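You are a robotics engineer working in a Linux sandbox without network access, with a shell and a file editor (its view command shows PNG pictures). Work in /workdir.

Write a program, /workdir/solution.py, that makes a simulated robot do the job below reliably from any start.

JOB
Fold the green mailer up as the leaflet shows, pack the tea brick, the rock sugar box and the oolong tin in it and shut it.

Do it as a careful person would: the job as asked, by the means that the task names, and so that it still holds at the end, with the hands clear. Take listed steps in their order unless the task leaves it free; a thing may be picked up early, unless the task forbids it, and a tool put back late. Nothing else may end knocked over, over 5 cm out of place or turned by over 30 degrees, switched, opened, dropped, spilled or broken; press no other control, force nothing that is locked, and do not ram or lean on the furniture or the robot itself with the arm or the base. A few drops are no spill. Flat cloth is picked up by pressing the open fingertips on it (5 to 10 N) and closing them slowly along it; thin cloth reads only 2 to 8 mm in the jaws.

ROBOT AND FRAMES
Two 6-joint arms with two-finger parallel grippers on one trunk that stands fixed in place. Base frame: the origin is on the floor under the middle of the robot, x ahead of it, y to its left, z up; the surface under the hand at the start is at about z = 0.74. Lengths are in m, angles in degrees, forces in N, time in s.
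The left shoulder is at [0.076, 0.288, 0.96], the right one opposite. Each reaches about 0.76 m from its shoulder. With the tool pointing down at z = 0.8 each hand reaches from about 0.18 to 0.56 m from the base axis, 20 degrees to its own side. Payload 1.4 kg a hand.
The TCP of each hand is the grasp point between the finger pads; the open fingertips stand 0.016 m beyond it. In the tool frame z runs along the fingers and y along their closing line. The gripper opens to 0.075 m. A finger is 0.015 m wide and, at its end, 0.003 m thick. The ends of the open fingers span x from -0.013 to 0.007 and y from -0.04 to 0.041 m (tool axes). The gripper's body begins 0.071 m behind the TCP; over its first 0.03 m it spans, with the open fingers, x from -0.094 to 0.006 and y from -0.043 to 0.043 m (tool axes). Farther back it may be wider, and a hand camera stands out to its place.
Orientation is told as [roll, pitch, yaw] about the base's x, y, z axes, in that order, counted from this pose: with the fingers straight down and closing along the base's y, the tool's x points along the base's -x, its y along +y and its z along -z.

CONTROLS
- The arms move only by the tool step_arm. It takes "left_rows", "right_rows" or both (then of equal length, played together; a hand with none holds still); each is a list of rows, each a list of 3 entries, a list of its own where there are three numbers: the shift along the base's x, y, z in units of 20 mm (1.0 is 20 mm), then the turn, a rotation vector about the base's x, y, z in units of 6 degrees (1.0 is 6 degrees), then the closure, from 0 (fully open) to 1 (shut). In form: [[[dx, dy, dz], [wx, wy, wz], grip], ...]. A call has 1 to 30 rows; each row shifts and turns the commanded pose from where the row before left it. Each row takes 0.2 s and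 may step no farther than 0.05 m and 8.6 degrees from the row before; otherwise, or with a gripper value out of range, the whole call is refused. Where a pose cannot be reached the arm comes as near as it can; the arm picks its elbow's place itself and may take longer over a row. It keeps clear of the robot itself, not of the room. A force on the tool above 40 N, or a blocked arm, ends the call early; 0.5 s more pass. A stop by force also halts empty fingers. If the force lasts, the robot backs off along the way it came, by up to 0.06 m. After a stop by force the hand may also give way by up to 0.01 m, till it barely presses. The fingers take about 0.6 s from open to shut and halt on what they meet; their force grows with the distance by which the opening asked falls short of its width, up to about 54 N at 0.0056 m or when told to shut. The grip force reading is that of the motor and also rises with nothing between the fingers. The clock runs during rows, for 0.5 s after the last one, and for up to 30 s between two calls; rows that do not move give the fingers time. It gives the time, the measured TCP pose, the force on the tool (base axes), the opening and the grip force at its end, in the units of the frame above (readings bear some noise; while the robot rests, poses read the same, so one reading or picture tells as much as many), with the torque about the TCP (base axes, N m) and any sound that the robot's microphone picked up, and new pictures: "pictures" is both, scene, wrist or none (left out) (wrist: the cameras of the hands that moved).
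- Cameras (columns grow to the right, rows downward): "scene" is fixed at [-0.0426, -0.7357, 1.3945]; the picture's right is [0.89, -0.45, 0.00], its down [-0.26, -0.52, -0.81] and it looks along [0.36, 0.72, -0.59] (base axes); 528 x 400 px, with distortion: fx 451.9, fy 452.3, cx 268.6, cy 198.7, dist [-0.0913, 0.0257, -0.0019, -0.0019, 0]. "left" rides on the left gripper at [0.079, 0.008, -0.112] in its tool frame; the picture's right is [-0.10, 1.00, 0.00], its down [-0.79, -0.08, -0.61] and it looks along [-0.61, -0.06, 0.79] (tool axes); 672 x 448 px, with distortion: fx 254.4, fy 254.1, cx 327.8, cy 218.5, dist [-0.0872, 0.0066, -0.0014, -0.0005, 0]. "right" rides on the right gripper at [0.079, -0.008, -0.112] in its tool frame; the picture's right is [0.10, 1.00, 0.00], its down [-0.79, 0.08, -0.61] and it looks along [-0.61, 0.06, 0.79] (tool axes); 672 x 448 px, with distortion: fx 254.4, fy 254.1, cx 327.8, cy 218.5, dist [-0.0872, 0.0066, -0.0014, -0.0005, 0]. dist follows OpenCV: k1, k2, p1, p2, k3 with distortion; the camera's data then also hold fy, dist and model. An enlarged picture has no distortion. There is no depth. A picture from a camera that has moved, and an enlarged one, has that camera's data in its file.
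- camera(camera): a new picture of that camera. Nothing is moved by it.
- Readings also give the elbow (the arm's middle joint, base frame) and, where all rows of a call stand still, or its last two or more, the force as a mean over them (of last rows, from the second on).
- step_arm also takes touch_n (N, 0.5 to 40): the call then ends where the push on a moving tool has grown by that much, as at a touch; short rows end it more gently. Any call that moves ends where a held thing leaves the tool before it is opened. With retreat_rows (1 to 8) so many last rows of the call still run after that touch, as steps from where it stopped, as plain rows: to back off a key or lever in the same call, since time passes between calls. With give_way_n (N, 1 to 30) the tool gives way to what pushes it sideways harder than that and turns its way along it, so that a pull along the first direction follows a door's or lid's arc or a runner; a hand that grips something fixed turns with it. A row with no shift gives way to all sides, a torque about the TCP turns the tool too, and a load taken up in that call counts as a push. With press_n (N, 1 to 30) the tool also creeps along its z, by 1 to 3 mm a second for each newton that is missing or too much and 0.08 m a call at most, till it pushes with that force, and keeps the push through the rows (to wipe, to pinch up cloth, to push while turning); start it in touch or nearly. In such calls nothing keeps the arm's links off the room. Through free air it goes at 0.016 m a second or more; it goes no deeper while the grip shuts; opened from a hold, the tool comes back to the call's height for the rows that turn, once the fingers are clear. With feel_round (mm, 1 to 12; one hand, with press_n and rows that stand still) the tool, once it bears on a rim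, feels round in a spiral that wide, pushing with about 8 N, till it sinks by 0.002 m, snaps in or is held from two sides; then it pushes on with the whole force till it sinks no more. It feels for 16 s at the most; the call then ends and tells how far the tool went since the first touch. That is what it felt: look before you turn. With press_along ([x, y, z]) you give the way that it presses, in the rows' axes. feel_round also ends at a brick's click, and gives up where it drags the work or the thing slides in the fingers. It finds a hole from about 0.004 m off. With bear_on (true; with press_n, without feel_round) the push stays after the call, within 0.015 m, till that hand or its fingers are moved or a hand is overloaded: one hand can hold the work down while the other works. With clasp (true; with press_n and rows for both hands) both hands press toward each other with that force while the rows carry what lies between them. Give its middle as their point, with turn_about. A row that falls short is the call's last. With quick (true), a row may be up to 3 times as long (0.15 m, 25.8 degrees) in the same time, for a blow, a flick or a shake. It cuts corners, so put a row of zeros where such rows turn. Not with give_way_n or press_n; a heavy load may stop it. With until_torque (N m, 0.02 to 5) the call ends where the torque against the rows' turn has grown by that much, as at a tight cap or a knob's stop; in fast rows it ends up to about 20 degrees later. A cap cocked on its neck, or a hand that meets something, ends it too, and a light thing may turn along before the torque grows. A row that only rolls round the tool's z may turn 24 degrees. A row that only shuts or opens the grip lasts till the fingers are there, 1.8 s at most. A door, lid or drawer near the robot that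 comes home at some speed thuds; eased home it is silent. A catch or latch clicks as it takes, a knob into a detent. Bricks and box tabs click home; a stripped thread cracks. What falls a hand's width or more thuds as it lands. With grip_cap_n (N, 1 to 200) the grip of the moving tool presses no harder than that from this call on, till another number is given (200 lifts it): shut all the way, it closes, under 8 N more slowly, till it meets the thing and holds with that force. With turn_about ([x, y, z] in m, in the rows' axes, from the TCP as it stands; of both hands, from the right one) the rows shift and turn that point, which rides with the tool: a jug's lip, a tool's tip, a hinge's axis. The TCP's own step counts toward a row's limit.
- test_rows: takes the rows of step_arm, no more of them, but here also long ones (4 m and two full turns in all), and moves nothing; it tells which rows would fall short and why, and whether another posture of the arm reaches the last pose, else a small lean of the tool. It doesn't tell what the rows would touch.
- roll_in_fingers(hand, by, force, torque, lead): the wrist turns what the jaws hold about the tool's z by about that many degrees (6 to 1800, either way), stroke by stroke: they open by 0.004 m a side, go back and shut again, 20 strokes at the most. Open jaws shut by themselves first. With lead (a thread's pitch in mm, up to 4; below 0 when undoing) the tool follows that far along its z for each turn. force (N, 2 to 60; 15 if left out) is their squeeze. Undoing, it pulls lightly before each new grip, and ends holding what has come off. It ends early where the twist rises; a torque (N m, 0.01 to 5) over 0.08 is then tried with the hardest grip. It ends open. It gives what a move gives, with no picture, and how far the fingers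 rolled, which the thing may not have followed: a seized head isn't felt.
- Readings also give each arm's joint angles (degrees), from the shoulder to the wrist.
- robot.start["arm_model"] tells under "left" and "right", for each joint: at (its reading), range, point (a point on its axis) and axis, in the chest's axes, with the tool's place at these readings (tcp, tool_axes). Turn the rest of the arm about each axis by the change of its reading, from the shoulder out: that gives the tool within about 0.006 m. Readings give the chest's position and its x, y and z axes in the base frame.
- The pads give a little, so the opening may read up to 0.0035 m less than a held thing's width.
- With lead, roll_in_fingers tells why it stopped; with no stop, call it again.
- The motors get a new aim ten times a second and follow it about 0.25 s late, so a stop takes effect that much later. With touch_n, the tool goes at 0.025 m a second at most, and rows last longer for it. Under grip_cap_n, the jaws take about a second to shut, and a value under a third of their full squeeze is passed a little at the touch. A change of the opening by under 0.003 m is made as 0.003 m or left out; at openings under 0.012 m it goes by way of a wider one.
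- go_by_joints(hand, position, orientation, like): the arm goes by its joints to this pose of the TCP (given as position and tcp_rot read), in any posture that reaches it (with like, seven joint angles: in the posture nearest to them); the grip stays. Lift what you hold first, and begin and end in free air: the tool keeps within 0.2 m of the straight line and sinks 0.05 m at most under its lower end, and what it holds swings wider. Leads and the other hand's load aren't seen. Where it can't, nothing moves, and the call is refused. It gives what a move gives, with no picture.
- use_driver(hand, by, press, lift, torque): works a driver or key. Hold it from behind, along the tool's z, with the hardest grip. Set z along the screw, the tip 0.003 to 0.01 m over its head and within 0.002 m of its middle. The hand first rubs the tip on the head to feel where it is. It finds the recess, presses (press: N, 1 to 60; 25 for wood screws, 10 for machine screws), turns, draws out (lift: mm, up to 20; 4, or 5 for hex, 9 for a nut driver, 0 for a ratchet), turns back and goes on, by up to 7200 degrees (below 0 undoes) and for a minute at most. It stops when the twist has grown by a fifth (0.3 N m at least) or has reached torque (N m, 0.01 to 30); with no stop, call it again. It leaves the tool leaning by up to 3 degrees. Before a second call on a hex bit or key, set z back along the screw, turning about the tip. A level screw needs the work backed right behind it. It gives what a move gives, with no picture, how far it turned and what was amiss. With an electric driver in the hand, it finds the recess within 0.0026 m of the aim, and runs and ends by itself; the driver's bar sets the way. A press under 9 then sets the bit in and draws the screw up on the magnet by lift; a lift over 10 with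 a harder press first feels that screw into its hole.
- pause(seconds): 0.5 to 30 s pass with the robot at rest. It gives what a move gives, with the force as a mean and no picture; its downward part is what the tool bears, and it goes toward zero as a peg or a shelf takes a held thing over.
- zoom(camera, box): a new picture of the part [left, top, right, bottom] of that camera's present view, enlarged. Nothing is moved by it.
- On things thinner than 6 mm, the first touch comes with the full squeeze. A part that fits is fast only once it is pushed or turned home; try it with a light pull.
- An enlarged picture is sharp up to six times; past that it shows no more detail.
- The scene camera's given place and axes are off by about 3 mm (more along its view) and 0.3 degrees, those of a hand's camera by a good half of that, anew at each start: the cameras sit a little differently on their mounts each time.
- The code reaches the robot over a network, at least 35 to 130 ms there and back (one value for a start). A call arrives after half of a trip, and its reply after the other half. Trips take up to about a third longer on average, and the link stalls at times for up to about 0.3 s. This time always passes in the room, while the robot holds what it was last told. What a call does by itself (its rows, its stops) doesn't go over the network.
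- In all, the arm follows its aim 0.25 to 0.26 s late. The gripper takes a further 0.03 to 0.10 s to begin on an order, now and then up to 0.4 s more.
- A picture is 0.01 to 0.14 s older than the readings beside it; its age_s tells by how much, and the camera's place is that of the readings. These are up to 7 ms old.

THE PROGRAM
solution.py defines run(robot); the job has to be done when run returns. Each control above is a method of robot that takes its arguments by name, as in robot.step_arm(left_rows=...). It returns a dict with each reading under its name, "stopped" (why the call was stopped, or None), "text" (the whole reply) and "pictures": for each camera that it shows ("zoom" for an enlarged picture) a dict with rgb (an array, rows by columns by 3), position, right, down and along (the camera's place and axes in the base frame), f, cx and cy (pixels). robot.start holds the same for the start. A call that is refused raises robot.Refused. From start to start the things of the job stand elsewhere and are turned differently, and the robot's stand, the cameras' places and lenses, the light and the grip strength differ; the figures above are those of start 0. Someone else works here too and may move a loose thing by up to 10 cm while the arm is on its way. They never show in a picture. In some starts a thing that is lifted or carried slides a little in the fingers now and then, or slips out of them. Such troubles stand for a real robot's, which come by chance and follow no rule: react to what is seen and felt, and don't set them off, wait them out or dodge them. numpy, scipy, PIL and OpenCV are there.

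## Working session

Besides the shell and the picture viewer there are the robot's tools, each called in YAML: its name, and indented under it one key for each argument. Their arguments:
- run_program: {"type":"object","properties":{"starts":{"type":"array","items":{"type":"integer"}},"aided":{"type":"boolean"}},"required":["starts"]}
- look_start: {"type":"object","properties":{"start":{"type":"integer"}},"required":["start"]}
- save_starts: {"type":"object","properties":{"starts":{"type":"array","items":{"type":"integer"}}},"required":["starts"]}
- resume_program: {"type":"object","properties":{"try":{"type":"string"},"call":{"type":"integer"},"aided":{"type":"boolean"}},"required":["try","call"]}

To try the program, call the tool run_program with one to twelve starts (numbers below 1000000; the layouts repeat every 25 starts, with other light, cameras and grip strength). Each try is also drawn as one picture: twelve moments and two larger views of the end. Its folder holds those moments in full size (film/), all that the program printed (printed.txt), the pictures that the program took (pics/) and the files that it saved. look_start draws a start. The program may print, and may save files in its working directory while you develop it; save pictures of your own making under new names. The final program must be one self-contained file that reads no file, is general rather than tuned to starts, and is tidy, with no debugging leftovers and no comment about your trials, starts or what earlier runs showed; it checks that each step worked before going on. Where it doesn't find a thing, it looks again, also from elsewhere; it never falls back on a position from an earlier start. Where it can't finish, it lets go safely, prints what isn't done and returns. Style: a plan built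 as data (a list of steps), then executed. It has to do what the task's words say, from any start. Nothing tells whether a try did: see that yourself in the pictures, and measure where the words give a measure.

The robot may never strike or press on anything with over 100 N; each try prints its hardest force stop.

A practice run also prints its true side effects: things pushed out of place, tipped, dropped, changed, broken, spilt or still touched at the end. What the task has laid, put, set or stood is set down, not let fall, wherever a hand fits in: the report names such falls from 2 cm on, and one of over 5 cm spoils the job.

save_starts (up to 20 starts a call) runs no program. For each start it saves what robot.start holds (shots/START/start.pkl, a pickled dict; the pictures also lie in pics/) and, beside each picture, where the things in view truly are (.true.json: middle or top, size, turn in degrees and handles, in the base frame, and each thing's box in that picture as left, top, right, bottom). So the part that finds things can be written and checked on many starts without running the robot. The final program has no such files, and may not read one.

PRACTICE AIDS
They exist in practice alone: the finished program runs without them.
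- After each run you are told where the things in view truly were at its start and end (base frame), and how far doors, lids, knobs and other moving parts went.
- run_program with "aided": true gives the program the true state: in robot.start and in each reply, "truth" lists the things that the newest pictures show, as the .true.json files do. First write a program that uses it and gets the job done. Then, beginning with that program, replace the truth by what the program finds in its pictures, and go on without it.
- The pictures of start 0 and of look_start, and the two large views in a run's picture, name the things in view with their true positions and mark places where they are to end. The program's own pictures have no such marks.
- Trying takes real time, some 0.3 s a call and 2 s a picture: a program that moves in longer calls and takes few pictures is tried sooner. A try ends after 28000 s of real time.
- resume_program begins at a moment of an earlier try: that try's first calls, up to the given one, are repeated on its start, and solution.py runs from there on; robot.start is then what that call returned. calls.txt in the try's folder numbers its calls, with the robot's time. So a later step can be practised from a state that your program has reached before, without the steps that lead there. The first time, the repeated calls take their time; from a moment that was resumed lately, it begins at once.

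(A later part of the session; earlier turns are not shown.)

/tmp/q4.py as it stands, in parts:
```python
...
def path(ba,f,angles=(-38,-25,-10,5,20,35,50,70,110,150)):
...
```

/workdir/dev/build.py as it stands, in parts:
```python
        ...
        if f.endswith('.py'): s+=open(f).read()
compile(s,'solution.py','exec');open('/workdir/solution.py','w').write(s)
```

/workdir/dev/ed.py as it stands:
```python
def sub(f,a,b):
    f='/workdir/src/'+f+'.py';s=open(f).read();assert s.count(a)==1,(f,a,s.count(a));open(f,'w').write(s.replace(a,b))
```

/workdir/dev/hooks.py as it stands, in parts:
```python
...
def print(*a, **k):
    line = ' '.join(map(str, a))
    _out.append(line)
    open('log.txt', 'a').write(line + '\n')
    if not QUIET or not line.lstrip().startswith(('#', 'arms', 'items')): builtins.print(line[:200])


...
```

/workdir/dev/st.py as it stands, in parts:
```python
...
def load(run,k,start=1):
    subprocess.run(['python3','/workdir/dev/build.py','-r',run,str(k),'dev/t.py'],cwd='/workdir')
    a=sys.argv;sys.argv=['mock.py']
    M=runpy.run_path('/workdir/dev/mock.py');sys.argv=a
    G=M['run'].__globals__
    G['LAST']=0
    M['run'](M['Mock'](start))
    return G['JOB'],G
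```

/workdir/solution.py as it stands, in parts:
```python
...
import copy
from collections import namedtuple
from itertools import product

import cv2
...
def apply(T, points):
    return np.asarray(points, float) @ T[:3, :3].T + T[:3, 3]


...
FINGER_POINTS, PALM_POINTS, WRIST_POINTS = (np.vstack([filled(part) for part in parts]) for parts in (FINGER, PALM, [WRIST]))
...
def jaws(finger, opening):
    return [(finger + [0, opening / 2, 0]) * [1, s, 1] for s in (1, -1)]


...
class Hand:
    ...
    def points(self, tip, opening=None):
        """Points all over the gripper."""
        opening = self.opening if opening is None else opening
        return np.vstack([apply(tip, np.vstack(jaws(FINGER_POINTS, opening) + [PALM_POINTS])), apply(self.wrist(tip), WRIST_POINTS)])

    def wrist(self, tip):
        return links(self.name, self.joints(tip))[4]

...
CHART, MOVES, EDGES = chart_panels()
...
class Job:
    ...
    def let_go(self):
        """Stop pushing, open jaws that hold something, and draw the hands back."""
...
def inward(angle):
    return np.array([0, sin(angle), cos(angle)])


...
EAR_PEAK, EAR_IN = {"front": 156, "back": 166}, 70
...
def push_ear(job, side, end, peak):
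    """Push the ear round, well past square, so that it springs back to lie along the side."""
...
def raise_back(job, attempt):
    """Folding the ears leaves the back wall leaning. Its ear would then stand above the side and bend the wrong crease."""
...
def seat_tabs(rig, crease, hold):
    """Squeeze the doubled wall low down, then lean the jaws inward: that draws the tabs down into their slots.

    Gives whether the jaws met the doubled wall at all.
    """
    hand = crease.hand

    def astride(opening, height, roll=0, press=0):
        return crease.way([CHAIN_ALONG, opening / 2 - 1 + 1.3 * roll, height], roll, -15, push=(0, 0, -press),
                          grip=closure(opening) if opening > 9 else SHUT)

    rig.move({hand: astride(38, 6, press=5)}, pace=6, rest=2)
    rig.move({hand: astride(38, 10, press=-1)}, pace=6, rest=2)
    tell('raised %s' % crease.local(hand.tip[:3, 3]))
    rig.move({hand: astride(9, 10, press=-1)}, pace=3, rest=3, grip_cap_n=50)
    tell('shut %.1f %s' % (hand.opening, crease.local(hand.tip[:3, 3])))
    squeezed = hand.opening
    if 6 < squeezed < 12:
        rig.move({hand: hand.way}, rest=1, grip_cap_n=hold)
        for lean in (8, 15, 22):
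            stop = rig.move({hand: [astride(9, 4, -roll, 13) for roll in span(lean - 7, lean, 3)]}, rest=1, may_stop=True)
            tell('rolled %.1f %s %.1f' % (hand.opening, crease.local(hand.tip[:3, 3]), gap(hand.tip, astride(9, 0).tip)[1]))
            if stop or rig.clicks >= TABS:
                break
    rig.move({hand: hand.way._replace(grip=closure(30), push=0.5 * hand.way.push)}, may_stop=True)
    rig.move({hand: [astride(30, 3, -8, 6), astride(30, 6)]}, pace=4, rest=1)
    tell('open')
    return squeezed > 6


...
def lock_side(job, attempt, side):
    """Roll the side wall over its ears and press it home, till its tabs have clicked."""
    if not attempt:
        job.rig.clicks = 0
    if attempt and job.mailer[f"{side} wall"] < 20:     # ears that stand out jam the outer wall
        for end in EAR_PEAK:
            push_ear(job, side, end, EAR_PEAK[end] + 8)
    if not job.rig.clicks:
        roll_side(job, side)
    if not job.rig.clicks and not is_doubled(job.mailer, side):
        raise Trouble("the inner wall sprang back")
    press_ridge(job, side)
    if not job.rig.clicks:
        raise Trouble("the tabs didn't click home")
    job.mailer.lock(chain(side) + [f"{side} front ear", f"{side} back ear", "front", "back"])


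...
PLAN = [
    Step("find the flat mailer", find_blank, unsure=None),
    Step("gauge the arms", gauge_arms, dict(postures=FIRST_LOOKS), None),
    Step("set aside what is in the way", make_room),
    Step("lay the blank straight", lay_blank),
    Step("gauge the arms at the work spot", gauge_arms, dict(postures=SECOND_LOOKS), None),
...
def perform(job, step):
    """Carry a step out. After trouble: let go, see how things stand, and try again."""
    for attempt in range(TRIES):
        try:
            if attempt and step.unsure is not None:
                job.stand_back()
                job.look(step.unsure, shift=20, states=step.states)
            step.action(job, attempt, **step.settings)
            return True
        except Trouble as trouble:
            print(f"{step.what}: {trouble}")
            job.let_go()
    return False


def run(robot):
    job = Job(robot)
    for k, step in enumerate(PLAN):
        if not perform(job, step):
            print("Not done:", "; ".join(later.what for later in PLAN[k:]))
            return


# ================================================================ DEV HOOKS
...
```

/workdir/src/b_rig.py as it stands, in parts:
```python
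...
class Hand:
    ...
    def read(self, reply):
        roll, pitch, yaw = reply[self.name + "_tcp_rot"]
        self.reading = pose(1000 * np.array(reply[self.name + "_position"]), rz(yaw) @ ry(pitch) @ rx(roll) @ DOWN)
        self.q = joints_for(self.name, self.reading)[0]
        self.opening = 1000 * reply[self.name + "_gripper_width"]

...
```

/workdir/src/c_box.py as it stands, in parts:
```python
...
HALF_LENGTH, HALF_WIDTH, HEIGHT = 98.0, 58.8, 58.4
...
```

```bash
cd /workdir; grep -n "\[1[0-7]\]\|peak\|look" runs/078_start100/log.txt | sed -n 1,60p | cut -c1-170; for r in runs/078*; do grep "\[13\]" $r/log.txt | cut -c1-10 >/dev/null; python3 - <<E
import re
s=open('$r/log.txt').read()
st={}
for l in s.split('\n'):
    if ' look ' in l: continue
    for k,v in re.findall(r'\b([A-Za-z]+)=(-?\d+)',l): st[k]=v
    if '[15]' in l: print('$r',{k:st.get(k) for k in ('LFE','RFE','LBE','RBE','fr','ba')})
E
done
```

```text
8:#64 look s548 m0.10 d [-7.9 12.6] 2.1 
10:#74 look s585 m0.07 d [-8.  13.8] 1.7 
12:#84 look s583 m0.07 d [-7.9 14.3] 1.4 
16:#131 look s546 m0.05 d [-9.9  9.8] 1.8 
18:#143 look s540 m0.07 d [-11.3   9.8] 1.4 
20:#159 look s515 m0.11 d [-10.6  14.3] 1.1 
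25:#174 look s495 m0.15 d [-8.7 11.7] 1.1 RBE:-12/-7
29:#191 look s565 m0.16 d [-8.  12.1] 1.0 fr:83/86
31:#204 look s640 m0.18 d [-8.2 12.6] 2.1 
32:#218 look s589 m0.11 d [-7.9 14. ] 1.7 RBE:-11/-7
34:#225 peak T@436,-17,-92 fr=80 ba=60 LBE=165
35:#233 look s600 m0.16 d [-7.8 13. ] 1.7 
36:#233 [10] fold the left back ear in (4s) @428,-3,-90 | T@436,-16,-92 LBE=87
37:#241 peak T@436,-16,-92 LFE=163
38:#249 look s553 m0.19 d [-7.3 12.8] 1.8 
39:#249 [11] fold the left front ear in (5s) @429,-3,-90 | T@436,-16,-92 LFE=85
40:#257 peak T@437,-17,-92 RBE=161
41:#265 look s530 m0.23 d [-7.2 13.2] 2.0 
42:#265 [12] fold the right back ear in (5s) @430,-4,-90 | T@437,-17,-92 RBE=84
43:#271 peak T@438,-18,-92 fr=71 RFE=159
44:#279 look s590 m0.18 d [-7.9 14.1] 2.0 
45:#279 [13] fold the right front ear in (5s) @430,-4,-90 | T@438,-18,-92 RFE=83
46:#291 look s632 m0.16 d [-8.2 12.2] 1.6 LFE:81/85 LBE:94/87
47:#291 [14] draw the back wall upright (5s) @432,-6,-92 | T@440,-18,-94 ba=79 RFE=81 RBE=83
48:#291 [15] set the box straight (0s) @432,-6,-92 | T@440,-18,-94
67:#338 look s554 m0.22 d [-7.2 12.4] 1.8 fr:84/88 LFE:63/67 RFE:81/90 RBE:83/90
69:#344 [16] roll the right side wall over till it clicks (7s) @432,-2,-93 | T@439,-14,-95 fr=90 RT=93
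80:#380 look s640 m0.20 d [-8.  12.7] 1.9 LFE:82/85 LT:11/25 LI:10/-1
82:#388 look s620 m0.16 d [-8.8 12.8] 1.9 fr:89/92 LFE:76/85 LBE:83/86 LT:18/25 LI:8/-1
83:#395 peak T@436,-17,-95 fr=89 LFE=165
84:#404 look s647 m0.17 d [-9.4 11.9] 1.7 LI:9/-1
85:#412 peak T@436,-17,-95 ba=88 LFE=91 LBE=172
86:#420 look s630 m0.19 d [-9.7 11.8] 1.6 LI:9/-1
100:#460 look s579 m0.22 d [-8.5 12.5] 1.9 LFE:84/90 LBE:94/90
102:#468 [17] roll the left side wall over till it clicks (49s) @425,-5,-94 | T@433,-18,-96 LT=94
103:#482 look s496 m0.30 d [-8.7 11.5] 1.5 
131:#594 look s423 m0.20 d [-5.7 12. ] 2.3 
134:#599 peak [-5.6 -2.1 -0.8] T@434,-17,-94 fr=91 li=87 fl=45
135:#609 look s382 m0.25 d [-5.5 12.4] 2.3 
144:#627 look s364 m0.27 d [-7.2 11.1] 1.9 li:85/91
149:#642 look s368 m0.24 d [-6.7 10.9] 2.0 li:85/91
runs/078_start100 {'LFE': '85', 'RFE': '81', 'LBE': '87', 'RBE': '83', 'fr': '71', 'ba': '79'}
runs/078_start104 {'LFE': '88', 'RFE': '81', 'LBE': '82', 'RBE': '87', 'fr': '73', 'ba': '81'}
runs/078_start106 {'LFE': '87', 'RFE': '85', 'LBE': '80', 'RBE': '87', 'fr': '75', 'ba': '81'}
runs/078_start107 {'LFE': '86', 'RFE': '81', 'LBE': '81', 'RBE': '84', 'fr': '72', 'ba': '74'}
runs/078_start108 {'LFE': '87', 'RFE': '88', 'LBE': '82', 'RBE': '85', 'fr': '72', 'ba': '75'}
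runs/078_start110 {'LFE': '86', 'RFE': '82', 'LBE': '82', 'RBE': '84', 'fr': '72', 'ba': '75'}
runs/078_start112 {'LFE': '85', 'RFE': '80', 'LBE': '84', 'RBE': '86', 'fr': '72', 'ba': '74'}
runs/078_start120 {'LFE': '88', 'RFE': '84', 'LBE': '81', 'RBE': '86', 'fr': '77', 'ba': '74'}
runs/078_start2 {'LFE': '88', 'RFE': '82', 'LBE': '79', 'RBE': '89', 'fr': '77', 'ba': '81'}
runs/078_start24 {'LFE': '85', 'RFE': '81', 'LBE': '81', 'RBE': '77', 'fr': '66', 'ba': '78'}
```

```bash
cd /workdir; sed -n 48,82p runs/078_start100/log.txt | cut -c1-170; echo; for r in runs/078* runs/074*; do python3 - <<E
import re
s=open('$r/log.txt').read()
st={}; mn=[]
on=False
for l in s.split('\n'):
    if ' look ' in l: continue
    for k,v in re.findall(r'\b([A-Za-z]+)=(-?\d+)',l):
        st[k]=v
        if on and k in('LFE','LBE'): mn.append((l.split()[1],k,v))
    if 'fold the right front ear' in l: on=True
    if 'roll the right side' in l and '[' in l: print('$r',{k:st.get(k) for k in ('LFE','LBE','fr','ba')},mn); break
E
done
```

```text
#291 [15] set the box straight (0s) @432,-6,-92 | T@440,-18,-94
#300 under T@436,-16,-95 t20 fr=54 ba=73
#303 170 T@440,-18,-95 fr=89 RFE=90 RBE=99 RW=90 RT=62 RI=14
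#312 squared [-1.6  0.2 -1.3] T@439,-20,-95 ba=89 LFE=76 LBE=93 RBE=90 RT=65 RI=11 RG=-1
#313 205 [-0.4 -0.4 -1.9] T@439,-20,-95 fr=87 RW=86 RT=94 RI=16
#314 230 [ 0.2 -1.9 -3.3] T@439,-20,-95 ba=90 RW=90 RT=98 RI=36
#316 raised [-32.6  16.2   6.4] T@439,-20,-95 t1 ba=74 RI=52
#317 shut 8.5 [-32.7   4.1   6.6] T@439,-16,-95 t1 LBE=95 RT=69 RI=111
#319 rolled 9.7 [-34.1   3.3   1.6] 4.9 T@440,-17,-95 ba=90 RT=73 RI=107
#320 rolled 13.2 [-33.2   2.2   1.8] 8.9 T@440,-16,-95 RT=76 RI=104
#321 rolled 17.5 [-33.2   0.6   3. ] 13.2 T@440,-16,-95
#323 open T@440,-16,-95 RT=79 RI=100
#325 raised [-28.2  19.1  11. ] T@440,-16,-95
  #326 heard: click, click
#326 shut 8.5 [-28.9   6.3  10.1] T@440,-14,-95
#328 rolled 9.5 [-31.5   6.3   8.5] 4.3 T@440,-14,-95 RT=80
#330 open T@440,-14,-95 fr=88 RI=100
#331 up [-1.9  2.9 -1.7] T@440,-14,-95 fr=89
#333 free T@439,-14,-95 fr=88 ba=89 LFE=67 LBE=87
#338 look s554 m0.22 d [-7.2 12.4] 1.8 fr:84/88 LFE:63/67 RFE:81/90 RBE:83/90
#341 ridge [-1.3  1.6 -2.7] T@439,-14,-95 ba=90 RT=94 RI=86
#344 [16] roll the right side wall over till it clicks (7s) @432,-2,-93 | T@439,-14,-95 fr=90 RT=93
#353 under T@438,-14,-96 t2
#356 170 T@436,-15,-96 LT=25 LI=-1
#365 squared [2.6 0.1 0.4] T@436,-12,-95 RI=87
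#366 205 [-7.9  8.3 -9.2] T@436,-12,-95
#367 230 [-5.1  7.1 -4.7] T@436,-12,-95 LFE=79
#369 raised [-30.   14.9  10. ] T@436,-12,-95 fr=91 LFE=86
#370 shut 2.0 [-28.5   4.5  11.1] T@435,-17,-95 ba=90 LFE=91
#372 open T@435,-17,-95 LFE=85
#373 up [ 2.4 -2.9  0.5] T@436,-17,-95
#375 free T@435,-17,-95 RT=92
#380 look s640 m0.20 d [-8.  12.7] 1.9 LFE:82/85 LT:11/25 LI:10/-1
roll the left side wall over till it clicks: the inner wall sprang back
#388 look s620 m0.16 d [-8.8 12.8] 1.9 fr:89/92 LFE:76/85 LBE:83/86 LT:18/25 LI:8/-1

runs/078_start100 {'LFE': '67', 'LBE': '87', 'fr': '90', 'ba': '90'} [('squared', 'LFE', '76'), ('squared', 'LBE', '93'), ('shut', 'LBE', '95'), ('free', 'LFE', '67'), ('free', 'LBE', '87')]
runs/078_start104 {'LFE': '88', 'LBE': '81', 'fr': '88', 'ba': '91'} [('squared', 'LBE', '80'), ('shut', 'LFE', '91'), ('shut', 'LBE', '81'), ('rolled', 'LFE', '90'), ('free', 'LFE', '88')]
runs/078_start106 {'LFE': '85', 'LBE': '79', 'fr': '88', 'ba': '92'} [('squared', 'LFE', '85'), ('squared', 'LBE', '79'), ('squared', 'LBE', '78'), ('shut', 'LBE', '79')]
runs/078_start107 {'LFE': '86', 'LBE': '81', 'fr': '90', 'ba': '88'} [('squared', 'LBE', '82'), ('free', 'LBE', '81')]
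runs/078_start108 {'LFE': '87', 'LBE': '82', 'fr': '89', 'ba': '88'} [('squared', 'LBE', '83'), ('free', 'LBE', '82')]
runs/078_start110 {'LFE': '86', 'LBE': '82', 'fr': '88', 'ba': '88'} [('squared', 'LBE', '83'), ('raised', 'LBE', '82'), ('shut', 'LBE', '83'), ('free', 'LBE', '82')]
runs/078_start112 {'LFE': '84', 'LBE': '84', 'fr': '88', 'ba': '88'} [('squared', 'LFE', '84'), ('shut', 'LBE', '86'), ('free', 'LBE', '84')]
runs/078_start120 {'LFE': '88', 'LBE': '80', 'fr': '90', 'ba': '89'} [('230', 'LBE', '79'), ('shut', 'LFE', '89'), ('shut', 'LBE', '80'), ('free', 'LFE', '88')]
runs/078_start2 {'LFE': '88', 'LBE': '79', 'fr': '90', 'ba': '90'} [('squared', 'LBE', '78'), ('shut', 'LBE', '79')]
runs/078_start24 {'LFE': '85', 'LBE': '80', 'fr': '89', 'ba': '88'} [('squared', 'LBE', '80')]
runs/074_start11 {'LFE': '83', 'LBE': '74', 'fr': '88', 'ba': '91'} [('230', 'LBE', '72'), ('shut', 'LBE', '74')]
runs/074_start12 {'LFE': '84', 'LBE': '76', 'fr': '88', 'ba': '91'} [('shut', 'LBE', '77'), ('free', 'LBE', '76')]
runs/074_start16 {'LFE': '81', 'LBE': '74', 'fr': '89', 'ba': '91'} []
runs/074_start17 {'LFE': '82', 'LBE': '72', 'fr': '89', 'ba': '91'} [('squared', 'LBE', '71'), ('shut', 'LBE', '72'), ('rolled', 'LBE', '71'), ('shut', 'LBE', '72')]
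runs/074_start19 {'LFE': '82', 'LBE': '73', 'fr': '87', 'ba': '90'} [('230', 'LBE', '72'), ('shut', 'LBE', '74'), ('rolled', 'LBE', '73'), ('shut', 'LBE', '74'), ('ridge', 'LBE', '73')]
runs/074_start2 {'LFE': '83', 'LBE': '71', 'fr': '88', 'ba': '91'} [('raised', 'LBE', '71'), ('shut', 'LBE', '73'), ('open', 'LBE', '71')]
runs/074_start21 {'LFE': '83', 'LBE': '74', 'fr': '90', 'ba': '91'} [('squared', 'LBE', '73'), ('shut', 'LBE', '74')]
runs/074_start22 {'LFE': '83', 'LBE': '72', 'fr': '88', 'ba': '91'} [('open', 'LBE', '72')]
runs/074_start23 {'LFE': '82', 'LBE': '75', 'fr': '89', 'ba': '90'} [('squared', 'LBE', '76'), ('free', 'LBE', '75')]
runs/074_start24 {'LFE': '80', 'LBE': '74', 'fr': '88', 'ba': '91'} [('230', 'LBE', '73'), ('shut', 'LBE', '74')]
runs/074_start5 {'LFE': '82', 'LBE': '65', 'fr': '87', 'ba': '70'} [('rolled', 'LBE', '72'), ('rolled', 'LBE', '71'), ('squared', 'LBE', '69'), ('230', 'LBE', '70'), ('squared', 'LBE', '67'), ('up', 'LBE', '69'), ('free', 'LBE', '65')]
runs/074_start9 {'LFE': '82', 'LBE': '74', 'fr': '88', 'ba': '91'} [('squared', 'LBE', '74')]
```

```bash
cd /workdir; grep -H "JUMP" runs/07[1458]*/log.txt | cut -c1-150 | head -40; grep -n "gripped\|hover" runs/078_start120/log.txt runs/078_start108/log.txt | cut -c1-170; python3 -c "import pyflakes" ; ls runs/078_start120
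```

```text
runs/074_start24/log.txt:#424 JUMP tea brick [0.636, -0.333, 0.749] -> [0.553, -0.351, 0.749]
runs/078_start24/log.txt:#426 JUMP tea brick [0.636, -0.333, 0.749] -> [0.552, -0.355, 0.749]
runs/078_start120/log.txt:4:#50 hover [ 0.3 -1.8  0. ] -0.0 T@387,25,-178
runs/078_start120/log.txt:5:#56 gripped 52.2 of 53 [-3.   0.6 -1.4] T@387,25,-178
runs/078_start120/log.txt:84:#394 hover [-16.9 -10.5   0. ] -0.1 T@443,0,-92 fr=92
runs/078_start120/log.txt:85:#399 hover [-0.7 -1.4  0. ] -0.1 T@443,0,-92
runs/078_start120/log.txt:86:#404 gripped 44.7 of 45 [-2.7 -0.7 -2. ] T@443,0,-92
runs/078_start120/log.txt:91:#425 hover [-18.3  -8.3   0. ] -2.1 T@443,0,-92
runs/078_start120/log.txt:92:#430 hover [-0.4  0.2  0. ] -0.2 T@443,0,-92
runs/078_start120/log.txt:93:#436 gripped 41.4 of 42 [-2.5  1.  -1.5] T@443,0,-92
runs/078_start120/log.txt:98:#454 hover [-3.4  1.   0. ] 0.0 T@443,1,-92
runs/078_start120/log.txt:99:#460 gripped 0.0 of 53 [-2.  -1.2 -1.8] T@443,1,-92
runs/078_start120/log.txt:102:#475 hover [ 2.5 -3.   0. ] 0.0 T@443,1,-92
runs/078_start120/log.txt:103:#479 gripped 52.2 of 53 [-0.  -0.7  0.1] T@443,1,-92
runs/078_start108/log.txt:4:#50 hover [ -1.4 -12.7   0. ] -1.5 T@512,-31,64
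runs/078_start108/log.txt:5:#52 hover [-0.  -0.9  0. ] 0.1 T@512,-31,64
runs/078_start108/log.txt:6:#58 gripped 0.0 of 45 [-2.8 -1.2 -2.4] T@512,-31,64
runs/078_start108/log.txt:9:#74 hover [ -0.9 -12.2   0. ] -0.0 T@512,-31,64
runs/078_start108/log.txt:10:#79 hover [ 0.3 -0.4  0. ] 0.0 T@512,-31,64
runs/078_start108/log.txt:11:#82 gripped 44.7 of 45 [-1.9  0.5 -2.5] T@512,-31,64
runs/078_start108/log.txt:13:#97 hover [ 5.4 -9.2  0. ] 0.0 T@512,-31,64
runs/078_start108/log.txt:14:#100 hover [0.4 0.8 0. ] -0.0 T@512,-31,64
runs/078_start108/log.txt:15:#106 gripped 52.5 of 53 [-2.2  0.5 -2.1] T@512,-31,64
runs/078_start108/log.txt:94:#454 hover [-7.6  1.2  0. ] -0.7 T@420,7,-88
runs/078_start108/log.txt:95:#460 gripped 44.7 of 45 [-2.9  1.4 -1.6] T@420,7,-88
runs/078_start108/log.txt:101:#485 hover [ -3.3 -18.1   0. ] -1.5 T@420,7,-88
runs/078_start108/log.txt:102:#490 hover [-0.5 -2.   0. ] 0.1 T@420,7,-88
runs/078_start108/log.txt:103:#496 gripped 41.2 of 42 [-3.4  1.1 -3.3] T@420,7,-88
runs/078_start108/log.txt:110:#515 hover [-6.8 -1.4  0. ] 0.0 T@420,7,-88
runs/078_start108/log.txt:111:#519 gripped 52.5 of 53 [-0.8  0.1 -2.7] T@420,7,-88
calls.txt
film
film.png
log.txt
look128.pkl
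look142.pkl
look158.pkl
look172.pkl
look189.pkl
look203.pkl
look217.pkl
look232.pkl
look248.pkl
look263.pkl
look278.pkl
look290.pkl
look338.pkl
look383.pkl
look470.pkl
look532.pkl
look547.pkl
look567.pkl
look582.pkl
look68.pkl
look78.pkl
pics
printed.txt
solution.py
st1.pkl
st10.pkl
st11.pkl
st12.pkl
st13.pkl
st14.pkl
st15.pkl
st16.pkl
st17.pkl
st18.pkl
st19.pkl
st2.pkl
st20.pkl
st21.pkl
st22.pkl
st23.pkl
st24.pkl
st25.pkl
st26.pkl
st3.pkl
st4.pkl
st5.pkl
st6.pkl
st7.pkl
st8.pkl
st9.pklTraceback (most recent call last):
  File "<string>", line 1, in <module>
    import pyflakes
ModuleNotFoundError: No module named 'pyflakes'
```

```bash
cd /workdir; cat dev/ed.py; python3 - <<'E'
import sys; sys.path.insert(0,'dev')
from ed import sub
sub('h_sides', '''    if attempt and job.mailer[f"{side} wall"] < 20:     # ears that stand out jam the outer wall
        for end in EAR_PEAK:
            push_ear(job, side, end, EAR_PEAK[end] + 8)
''', '''    stray = [end for end in EAR_PEAK if attempt or job.mailer[f"{side} {end} ear"] < EAR_IN]
    if stray and job.mailer[f"{side} wall"] < 20:     # ears that stand out jam the outer wall
        for end in stray:
            push_ear(job, side, end, EAR_PEAK[end] + 8)
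        if "back" not in job.mailer.locked:
            raise_back(job, attempt)
''')
sub('h_sides', "pace=3, rest=3, grip_cap_n=50)", "pace=3, rest=3, may_stop=True, grip_cap_n=50)")
sub('z_plan', '''        except Trouble as trouble:
            print(f"{step.what}: {trouble}")
            job.let_go()
''', '''        except (Trouble, job.rig.robot.Refused, ValueError, cv2.error) as trouble:
            print(f"{step.what}: {trouble}")
            with suppress(Trouble):
                job.let_go()
''')
sub('z_plan', '''            print("Not done:", "; ".join(later.what for later in PLAN[k:]))
            return
''', '''            print("Not done:", "; ".join(later.what for later in PLAN[k:]))
            return
    print("The mailer is packed and shut.")
''')
sub('a_geom', "from collections import namedtuple\n", "from collections import namedtuple\nfrom contextlib import suppress\n")
s=open('dev/build.py').read()
s=s.replace("compile(s,", "else:\n    import re\n    s=re.sub(r'(?m)^ *tell\\(.*\\)\\n','',s)\n    s=re.sub(r'\\n+(# -{20})',r'\\n\\n\\n\\1',s).rstrip()+'\\n'\ncompile(s,")
open('dev/build.py','w').write(s)
E
cat dev/build.py; python3 dev/build.py -f; grep -n "tell\|where(" solution.py; cat > dev/unused.py <<'E'
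import ast,sys,re
src=open('/workdir/solution.py').read(); t=ast.parse(src)
loads=[n.id for n in ast.walk(t) if isinstance(n,ast.Name) and isinstance(n.ctx,ast.Load)]
attrs=[n.attr for n in ast.walk(t) if isinstance(n,ast.Attribute) and isinstance(n.ctx,ast.Load)]
import builtins
defined=set(dir(builtins))
for n in ast.walk(t):
    if isinstance(n,(ast.FunctionDef,ast.ClassDef)):
        defined.add(n.name)
        if n.name not in loads and n.name not in attrs and not n.name.startswith('__'): print('unused def',n.name)
    if isinstance(n,ast.Name) and isinstance(n.ctx,ast.Store): defined.add(n.id)
    if isinstance(n,ast.arg): defined.add(n.arg)
    if isinstance(n,ast.alias): 
        defined.add(n.asname or n.name)
        if (n.asname or n.name) not in loads: print('unused import',n.name)
    if isinstance(n,ast.ExceptHandler) and n.name: defined.add(n.name)
    if isinstance(n,ast.Attribute) and isinstance(n.ctx,ast.Store) and n.attr not in attrs: print('unused attr',n.attr)
    if isinstance(n,ast.FunctionDef):
        l={x.id for x in ast.walk(n) if isinstance(x,ast.Name) and isinstance(x.ctx,ast.Load)}
        for x in ast.walk(n):
            if isinstance(x,ast.Name) and isinstance(x.ctx,ast.Store) and x.id not in l and x.id!='_': print('unused local',n.name,x.id)
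        for x in n.args.args:
            if x.arg not in l and x.arg not in('self','attempt'): print('unused arg',n.name,x.arg)
for n in t.body:
    if isinstance(n,ast.Assign):
        for x in ast.walk(n):
            if isinstance(x,ast.Name) and isinstance(x.ctx,ast.Store) and x.id not in loads: print('unused global',x.id)
print('undefined',set(loads)-defined)
print('lines',src.count('\n'),'longest',max(map(len,src.split('\n'))), sum(len(l)>130 for l in src.split('\n')))
E
python3 dev/unused.py
```

```text
def sub(f,a,b):
    f='/workdir/src/'+f+'.py';s=open(f).read();assert s.count(a)==1,(f,a,s.count(a));open(f,'w').write(s.replace(a,b))
"""build.py [-f] [-r RUN STEP] [-l LAST] [extra.py]  -> solution.py"""
import sys,glob,pickle,base64
a=sys.argv[1:];s=''.join(open(f).read() for f in sorted(glob.glob('/workdir/src/*.py')))
if '-f' not in a:
    res=None;last=None
    if '-r' in a:
        i=a.index('-r');d=glob.glob(f'/workdir/runs/{a[i+1]}*')[0];b=open(f'{d}/st{a[i+2]}.pkl','rb').read()
        res=base64.b64encode(b).decode();print('try',d.split('/')[-1],'call',pickle.loads(b)['n'])
    if '-l' in a: last=int(a[a.index('-l')+1])
    s+=open('/workdir/dev/hooks.py').read()+f'\nRESUME={res!r}\nLAST={last}\n'
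    for f in a:
        if f.endswith('.py'): s+=open(f).read()
else:
    import re
    s=re.sub(r'(?m)^ *tell\(.*\)\n','',s)
    s=re.sub(r'\n+(# -{20})',r'\n\n\n\1',s).rstrip()+'\n'
compile(s,'solution.py','exec');open('/workdir/solution.py','w').write(s)
635:    share = (CARD / 2 - start[..., 2]) / np.where(abs(ray[..., 2]) < 1e-6, 1e-6, ray[..., 2])
637:    return np.where(hit, share, np.inf).min(0)
742:        layer = cv2.GaussianBlur(np.where(view.green > GREEN, 1, -1.0 * bright).astype(np.float32), (0, 0), 2)
775:        alone = np.where(np.arange(len(PANELS)) == INDEX[name], 15, 0)
1263:    return points[np.where(inside, spread / ((points - BLANK_MIDDLE) ** 2 + 1).sum(1) + stray / 20, np.inf).argmin()]
2033:# unsure and states tell Job.look what a step that went wrong may have left behind
unused def run
unused global HEIGHT
undefined set()
lines 2095 longest 155 8
```

```bash
cd /workdir; python3 - <<'E'
import sys; sys.path.insert(0,'dev')
from ed import sub
sub('c_box', "HALF_LENGTH, HALF_WIDTH, HEIGHT = 98.0, 58.8, 58.4", "HALF_LENGTH, HALF_WIDTH = 98.0, 58.8")
E
grep -n HEIGHT src/*.py dev/hooks.py dev/lib.py dev/mock.py; awk 'length>130{print FILENAME": "FNR": "$0}' src/*.py | grep -v "tell("
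```

```text
src/b_rig.py: 113:         return np.vstack([apply(tip, np.vstack(jaws(FINGER_POINTS, opening) + [PALM_POINTS])), apply(self.wrist(tip), WRIST_POINTS)])
src/c_box.py: 172:             points = (corners[:, None] + np.linspace(0, 0.5, 3)[:, None, None, None] * (corners - corners[:, None])).reshape(-1, 3)
src/c_box.py: 263:             J[:, 6:6 + count] = np.radians(np.einsum("npi,ni->np", np.cross(axes, points[:, None] - pivots), slope)) * MOVES[panel]
src/e_things.py: 46:         tips = [(pose([0, 0, width / 2 * abs(sin(tilt))], turn(tilt * rz(yaw)[:, 0])), abs(tilt) / 3) for tilt in (0, -7, 7, -13, 13)]
src/e_things.py: 67:         picks = [(ease(hand, pick, min(width + 22, FULL_OPEN), at_place), pick) for pick in picks if pick[1, 3] * hand.side > -120]
src/g_walls.py: 108:         return front.way(rx(-angle) @ touch + [0, depth, 0], np.interp(angle, [30, 100], [55, 35]), push=force * inward(angle + 8))
src/j_close.py: 174:     rig.move({hand: list(map(horn, edges, forces, np.interp(flaps, [80, 110], [-1.5, 0]))), helper: [backstop(force) for force in forces]}, pace=8, rest=2)
src/z_plan.py: 38:     Step("tuck the flap in", tuck_flap, {}, LID_FREE, [{"lid": 65, "flap": 25}, {"lid": 62, "flap": 65}, {"lid": 90, "flap": 90}]),
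```

```bash
cd /workdir; python3 - <<'E'
import sys; sys.path.insert(0,'dev')
from ed import sub
sub('b_rig', "        return np.vstack([apply(tip, np.vstack(jaws(FINGER_POINTS, opening) + [PALM_POINTS])), apply(self.wrist(tip), WRIST_POINTS)])",
 "        gripper = np.vstack(jaws(FINGER_POINTS, opening) + [PALM_POINTS])\n        return np.vstack([apply(tip, gripper), apply(self.wrist(tip), WRIST_POINTS)])")
sub('c_box', "            points = (corners[:, None] + np.linspace(0, 0.5, 3)[:, None, None, None] * (corners - corners[:, None])).reshape(-1, 3)",
 "            shares = np.linspace(0, 0.5, 3)[:, None, None, None]\n            points = (corners[:, None] + shares * (corners - corners[:, None])).reshape(-1, 3)")
sub('c_box', '''            J[:, 6:6 + count] = np.radians(np.einsum("npi,ni->np", np.cross(axes, points[:, None] - pivots), slope)) * MOVES[panel]''',
 '''            swings = np.cross(axes, points[:, None] - pivots)\n            J[:, 6:6 + count] = np.radians(np.einsum("npi,ni->np", swings, slope)) * MOVES[panel]''')
sub('e_things', "abs(tilt) / 3) for tilt in (0, -7, 7, -13, 13)]", "abs(tilt) / 3)\n                for tilt in (0, -7, 7, -13, 13)]")
sub('e_things', "at_place), pick) for pick in picks if", "at_place), pick)\n                 for pick in picks if")
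sub('g_walls', "[55, 35]), push=force * inward(angle + 8))", "[55, 35]),\n                         push=force * inward(angle + 8))")
sub('j_close', "[-1.5, 0]))), helper: [backstop", "[-1.5, 0]))),\n              helper: [backstop")
sub('z_plan', '''LID_FREE, [{"lid": 65, "flap": 25}''', '''LID_FREE,\n         [{"lid": 65, "flap": 25}''')
E
python3 dev/build.py -f; python3 dev/unused.py; grep -n "#" solution.py | grep -v "# ----" | cut -c1-170
```

```text
unused def run
undefined set()
lines 2103 longest 130 0
107:JOINT_SPRING = np.array([80, 80, 80, 10, 10, 10.0])      # N m per radian
108:JOINT_STICK = np.array([0.08, 0.33, 0.25, 0.2, 0.15, 0.12])  # lag that friction leaves
109:TIP = pose([-1, 0, 16])                                   # between the fingertips, from the TCP
167:WRIST = slab((-29, 0, 86, -29, 29), (29, 0, 86, -29, 29))     # the fifth joint's motor, in that joint's frame
179:BODY = ((168, 855), (112, 1075))     # front and top of the beam that bears the arms, and of the shoulders on it
180:BODY_PLAY = 6                        # the robot's own guard decides about poses this near to them
198:# A fingertip pose, the force to exert, the closure, and where along the closing line the force acts.
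369:        for hand in self.hands if reply["stopped"] else ():     # a stop takes the push off both hands
446:# Its frame: origin under the middle of the base, x to the right side wall, y to the lid.
821:# size; by how much red exceeds blue in it; its hue (yellow 0, red 1); the height where that colour begins;
822:# the turn after which it looks the same
1025:REACH_LIMIT = np.array([645, 570])     # the leaflet and the wall stand beyond
1026:# points of the table, and the yaw of the hand that looks at them
1441:# where the helper holds the base (from the crease; its roll, pitch and force), and how far out the hand comes in from
1501:BENT_BACK = {"front": -36, "back": -6}     # where over-folding their walls leaves the ears
1628:    over = np.clip(0.3 * (90 - start), 0.5, 6)     # the ear meets the base and slips in the jaws
1653:SQUEEZES = (22, 22, 30, 16)     # how hard the jaws hold the doubled wall while they lean, try by try
1676:        self.upright = min(self.start + (94 - self.outer) / 0.75, 200)     # the outer wall stands
1677:        self.level = max(self.upright, 170)                                # the inner wall can be held down from above
1791:    if stray and job.mailer[f"{side} wall"] < 20:     # ears that stand out jam the outer wall
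1840:WINGS_IN = 40      # the lid's angle at which the side walls keep the wings in
2040:# unsure and states tell Job.look what a step that went wrong may have left behind
2044:# roll, pitch and yaw of the tool, the camera's distance, and how far beyond the blank's middle it looks
```

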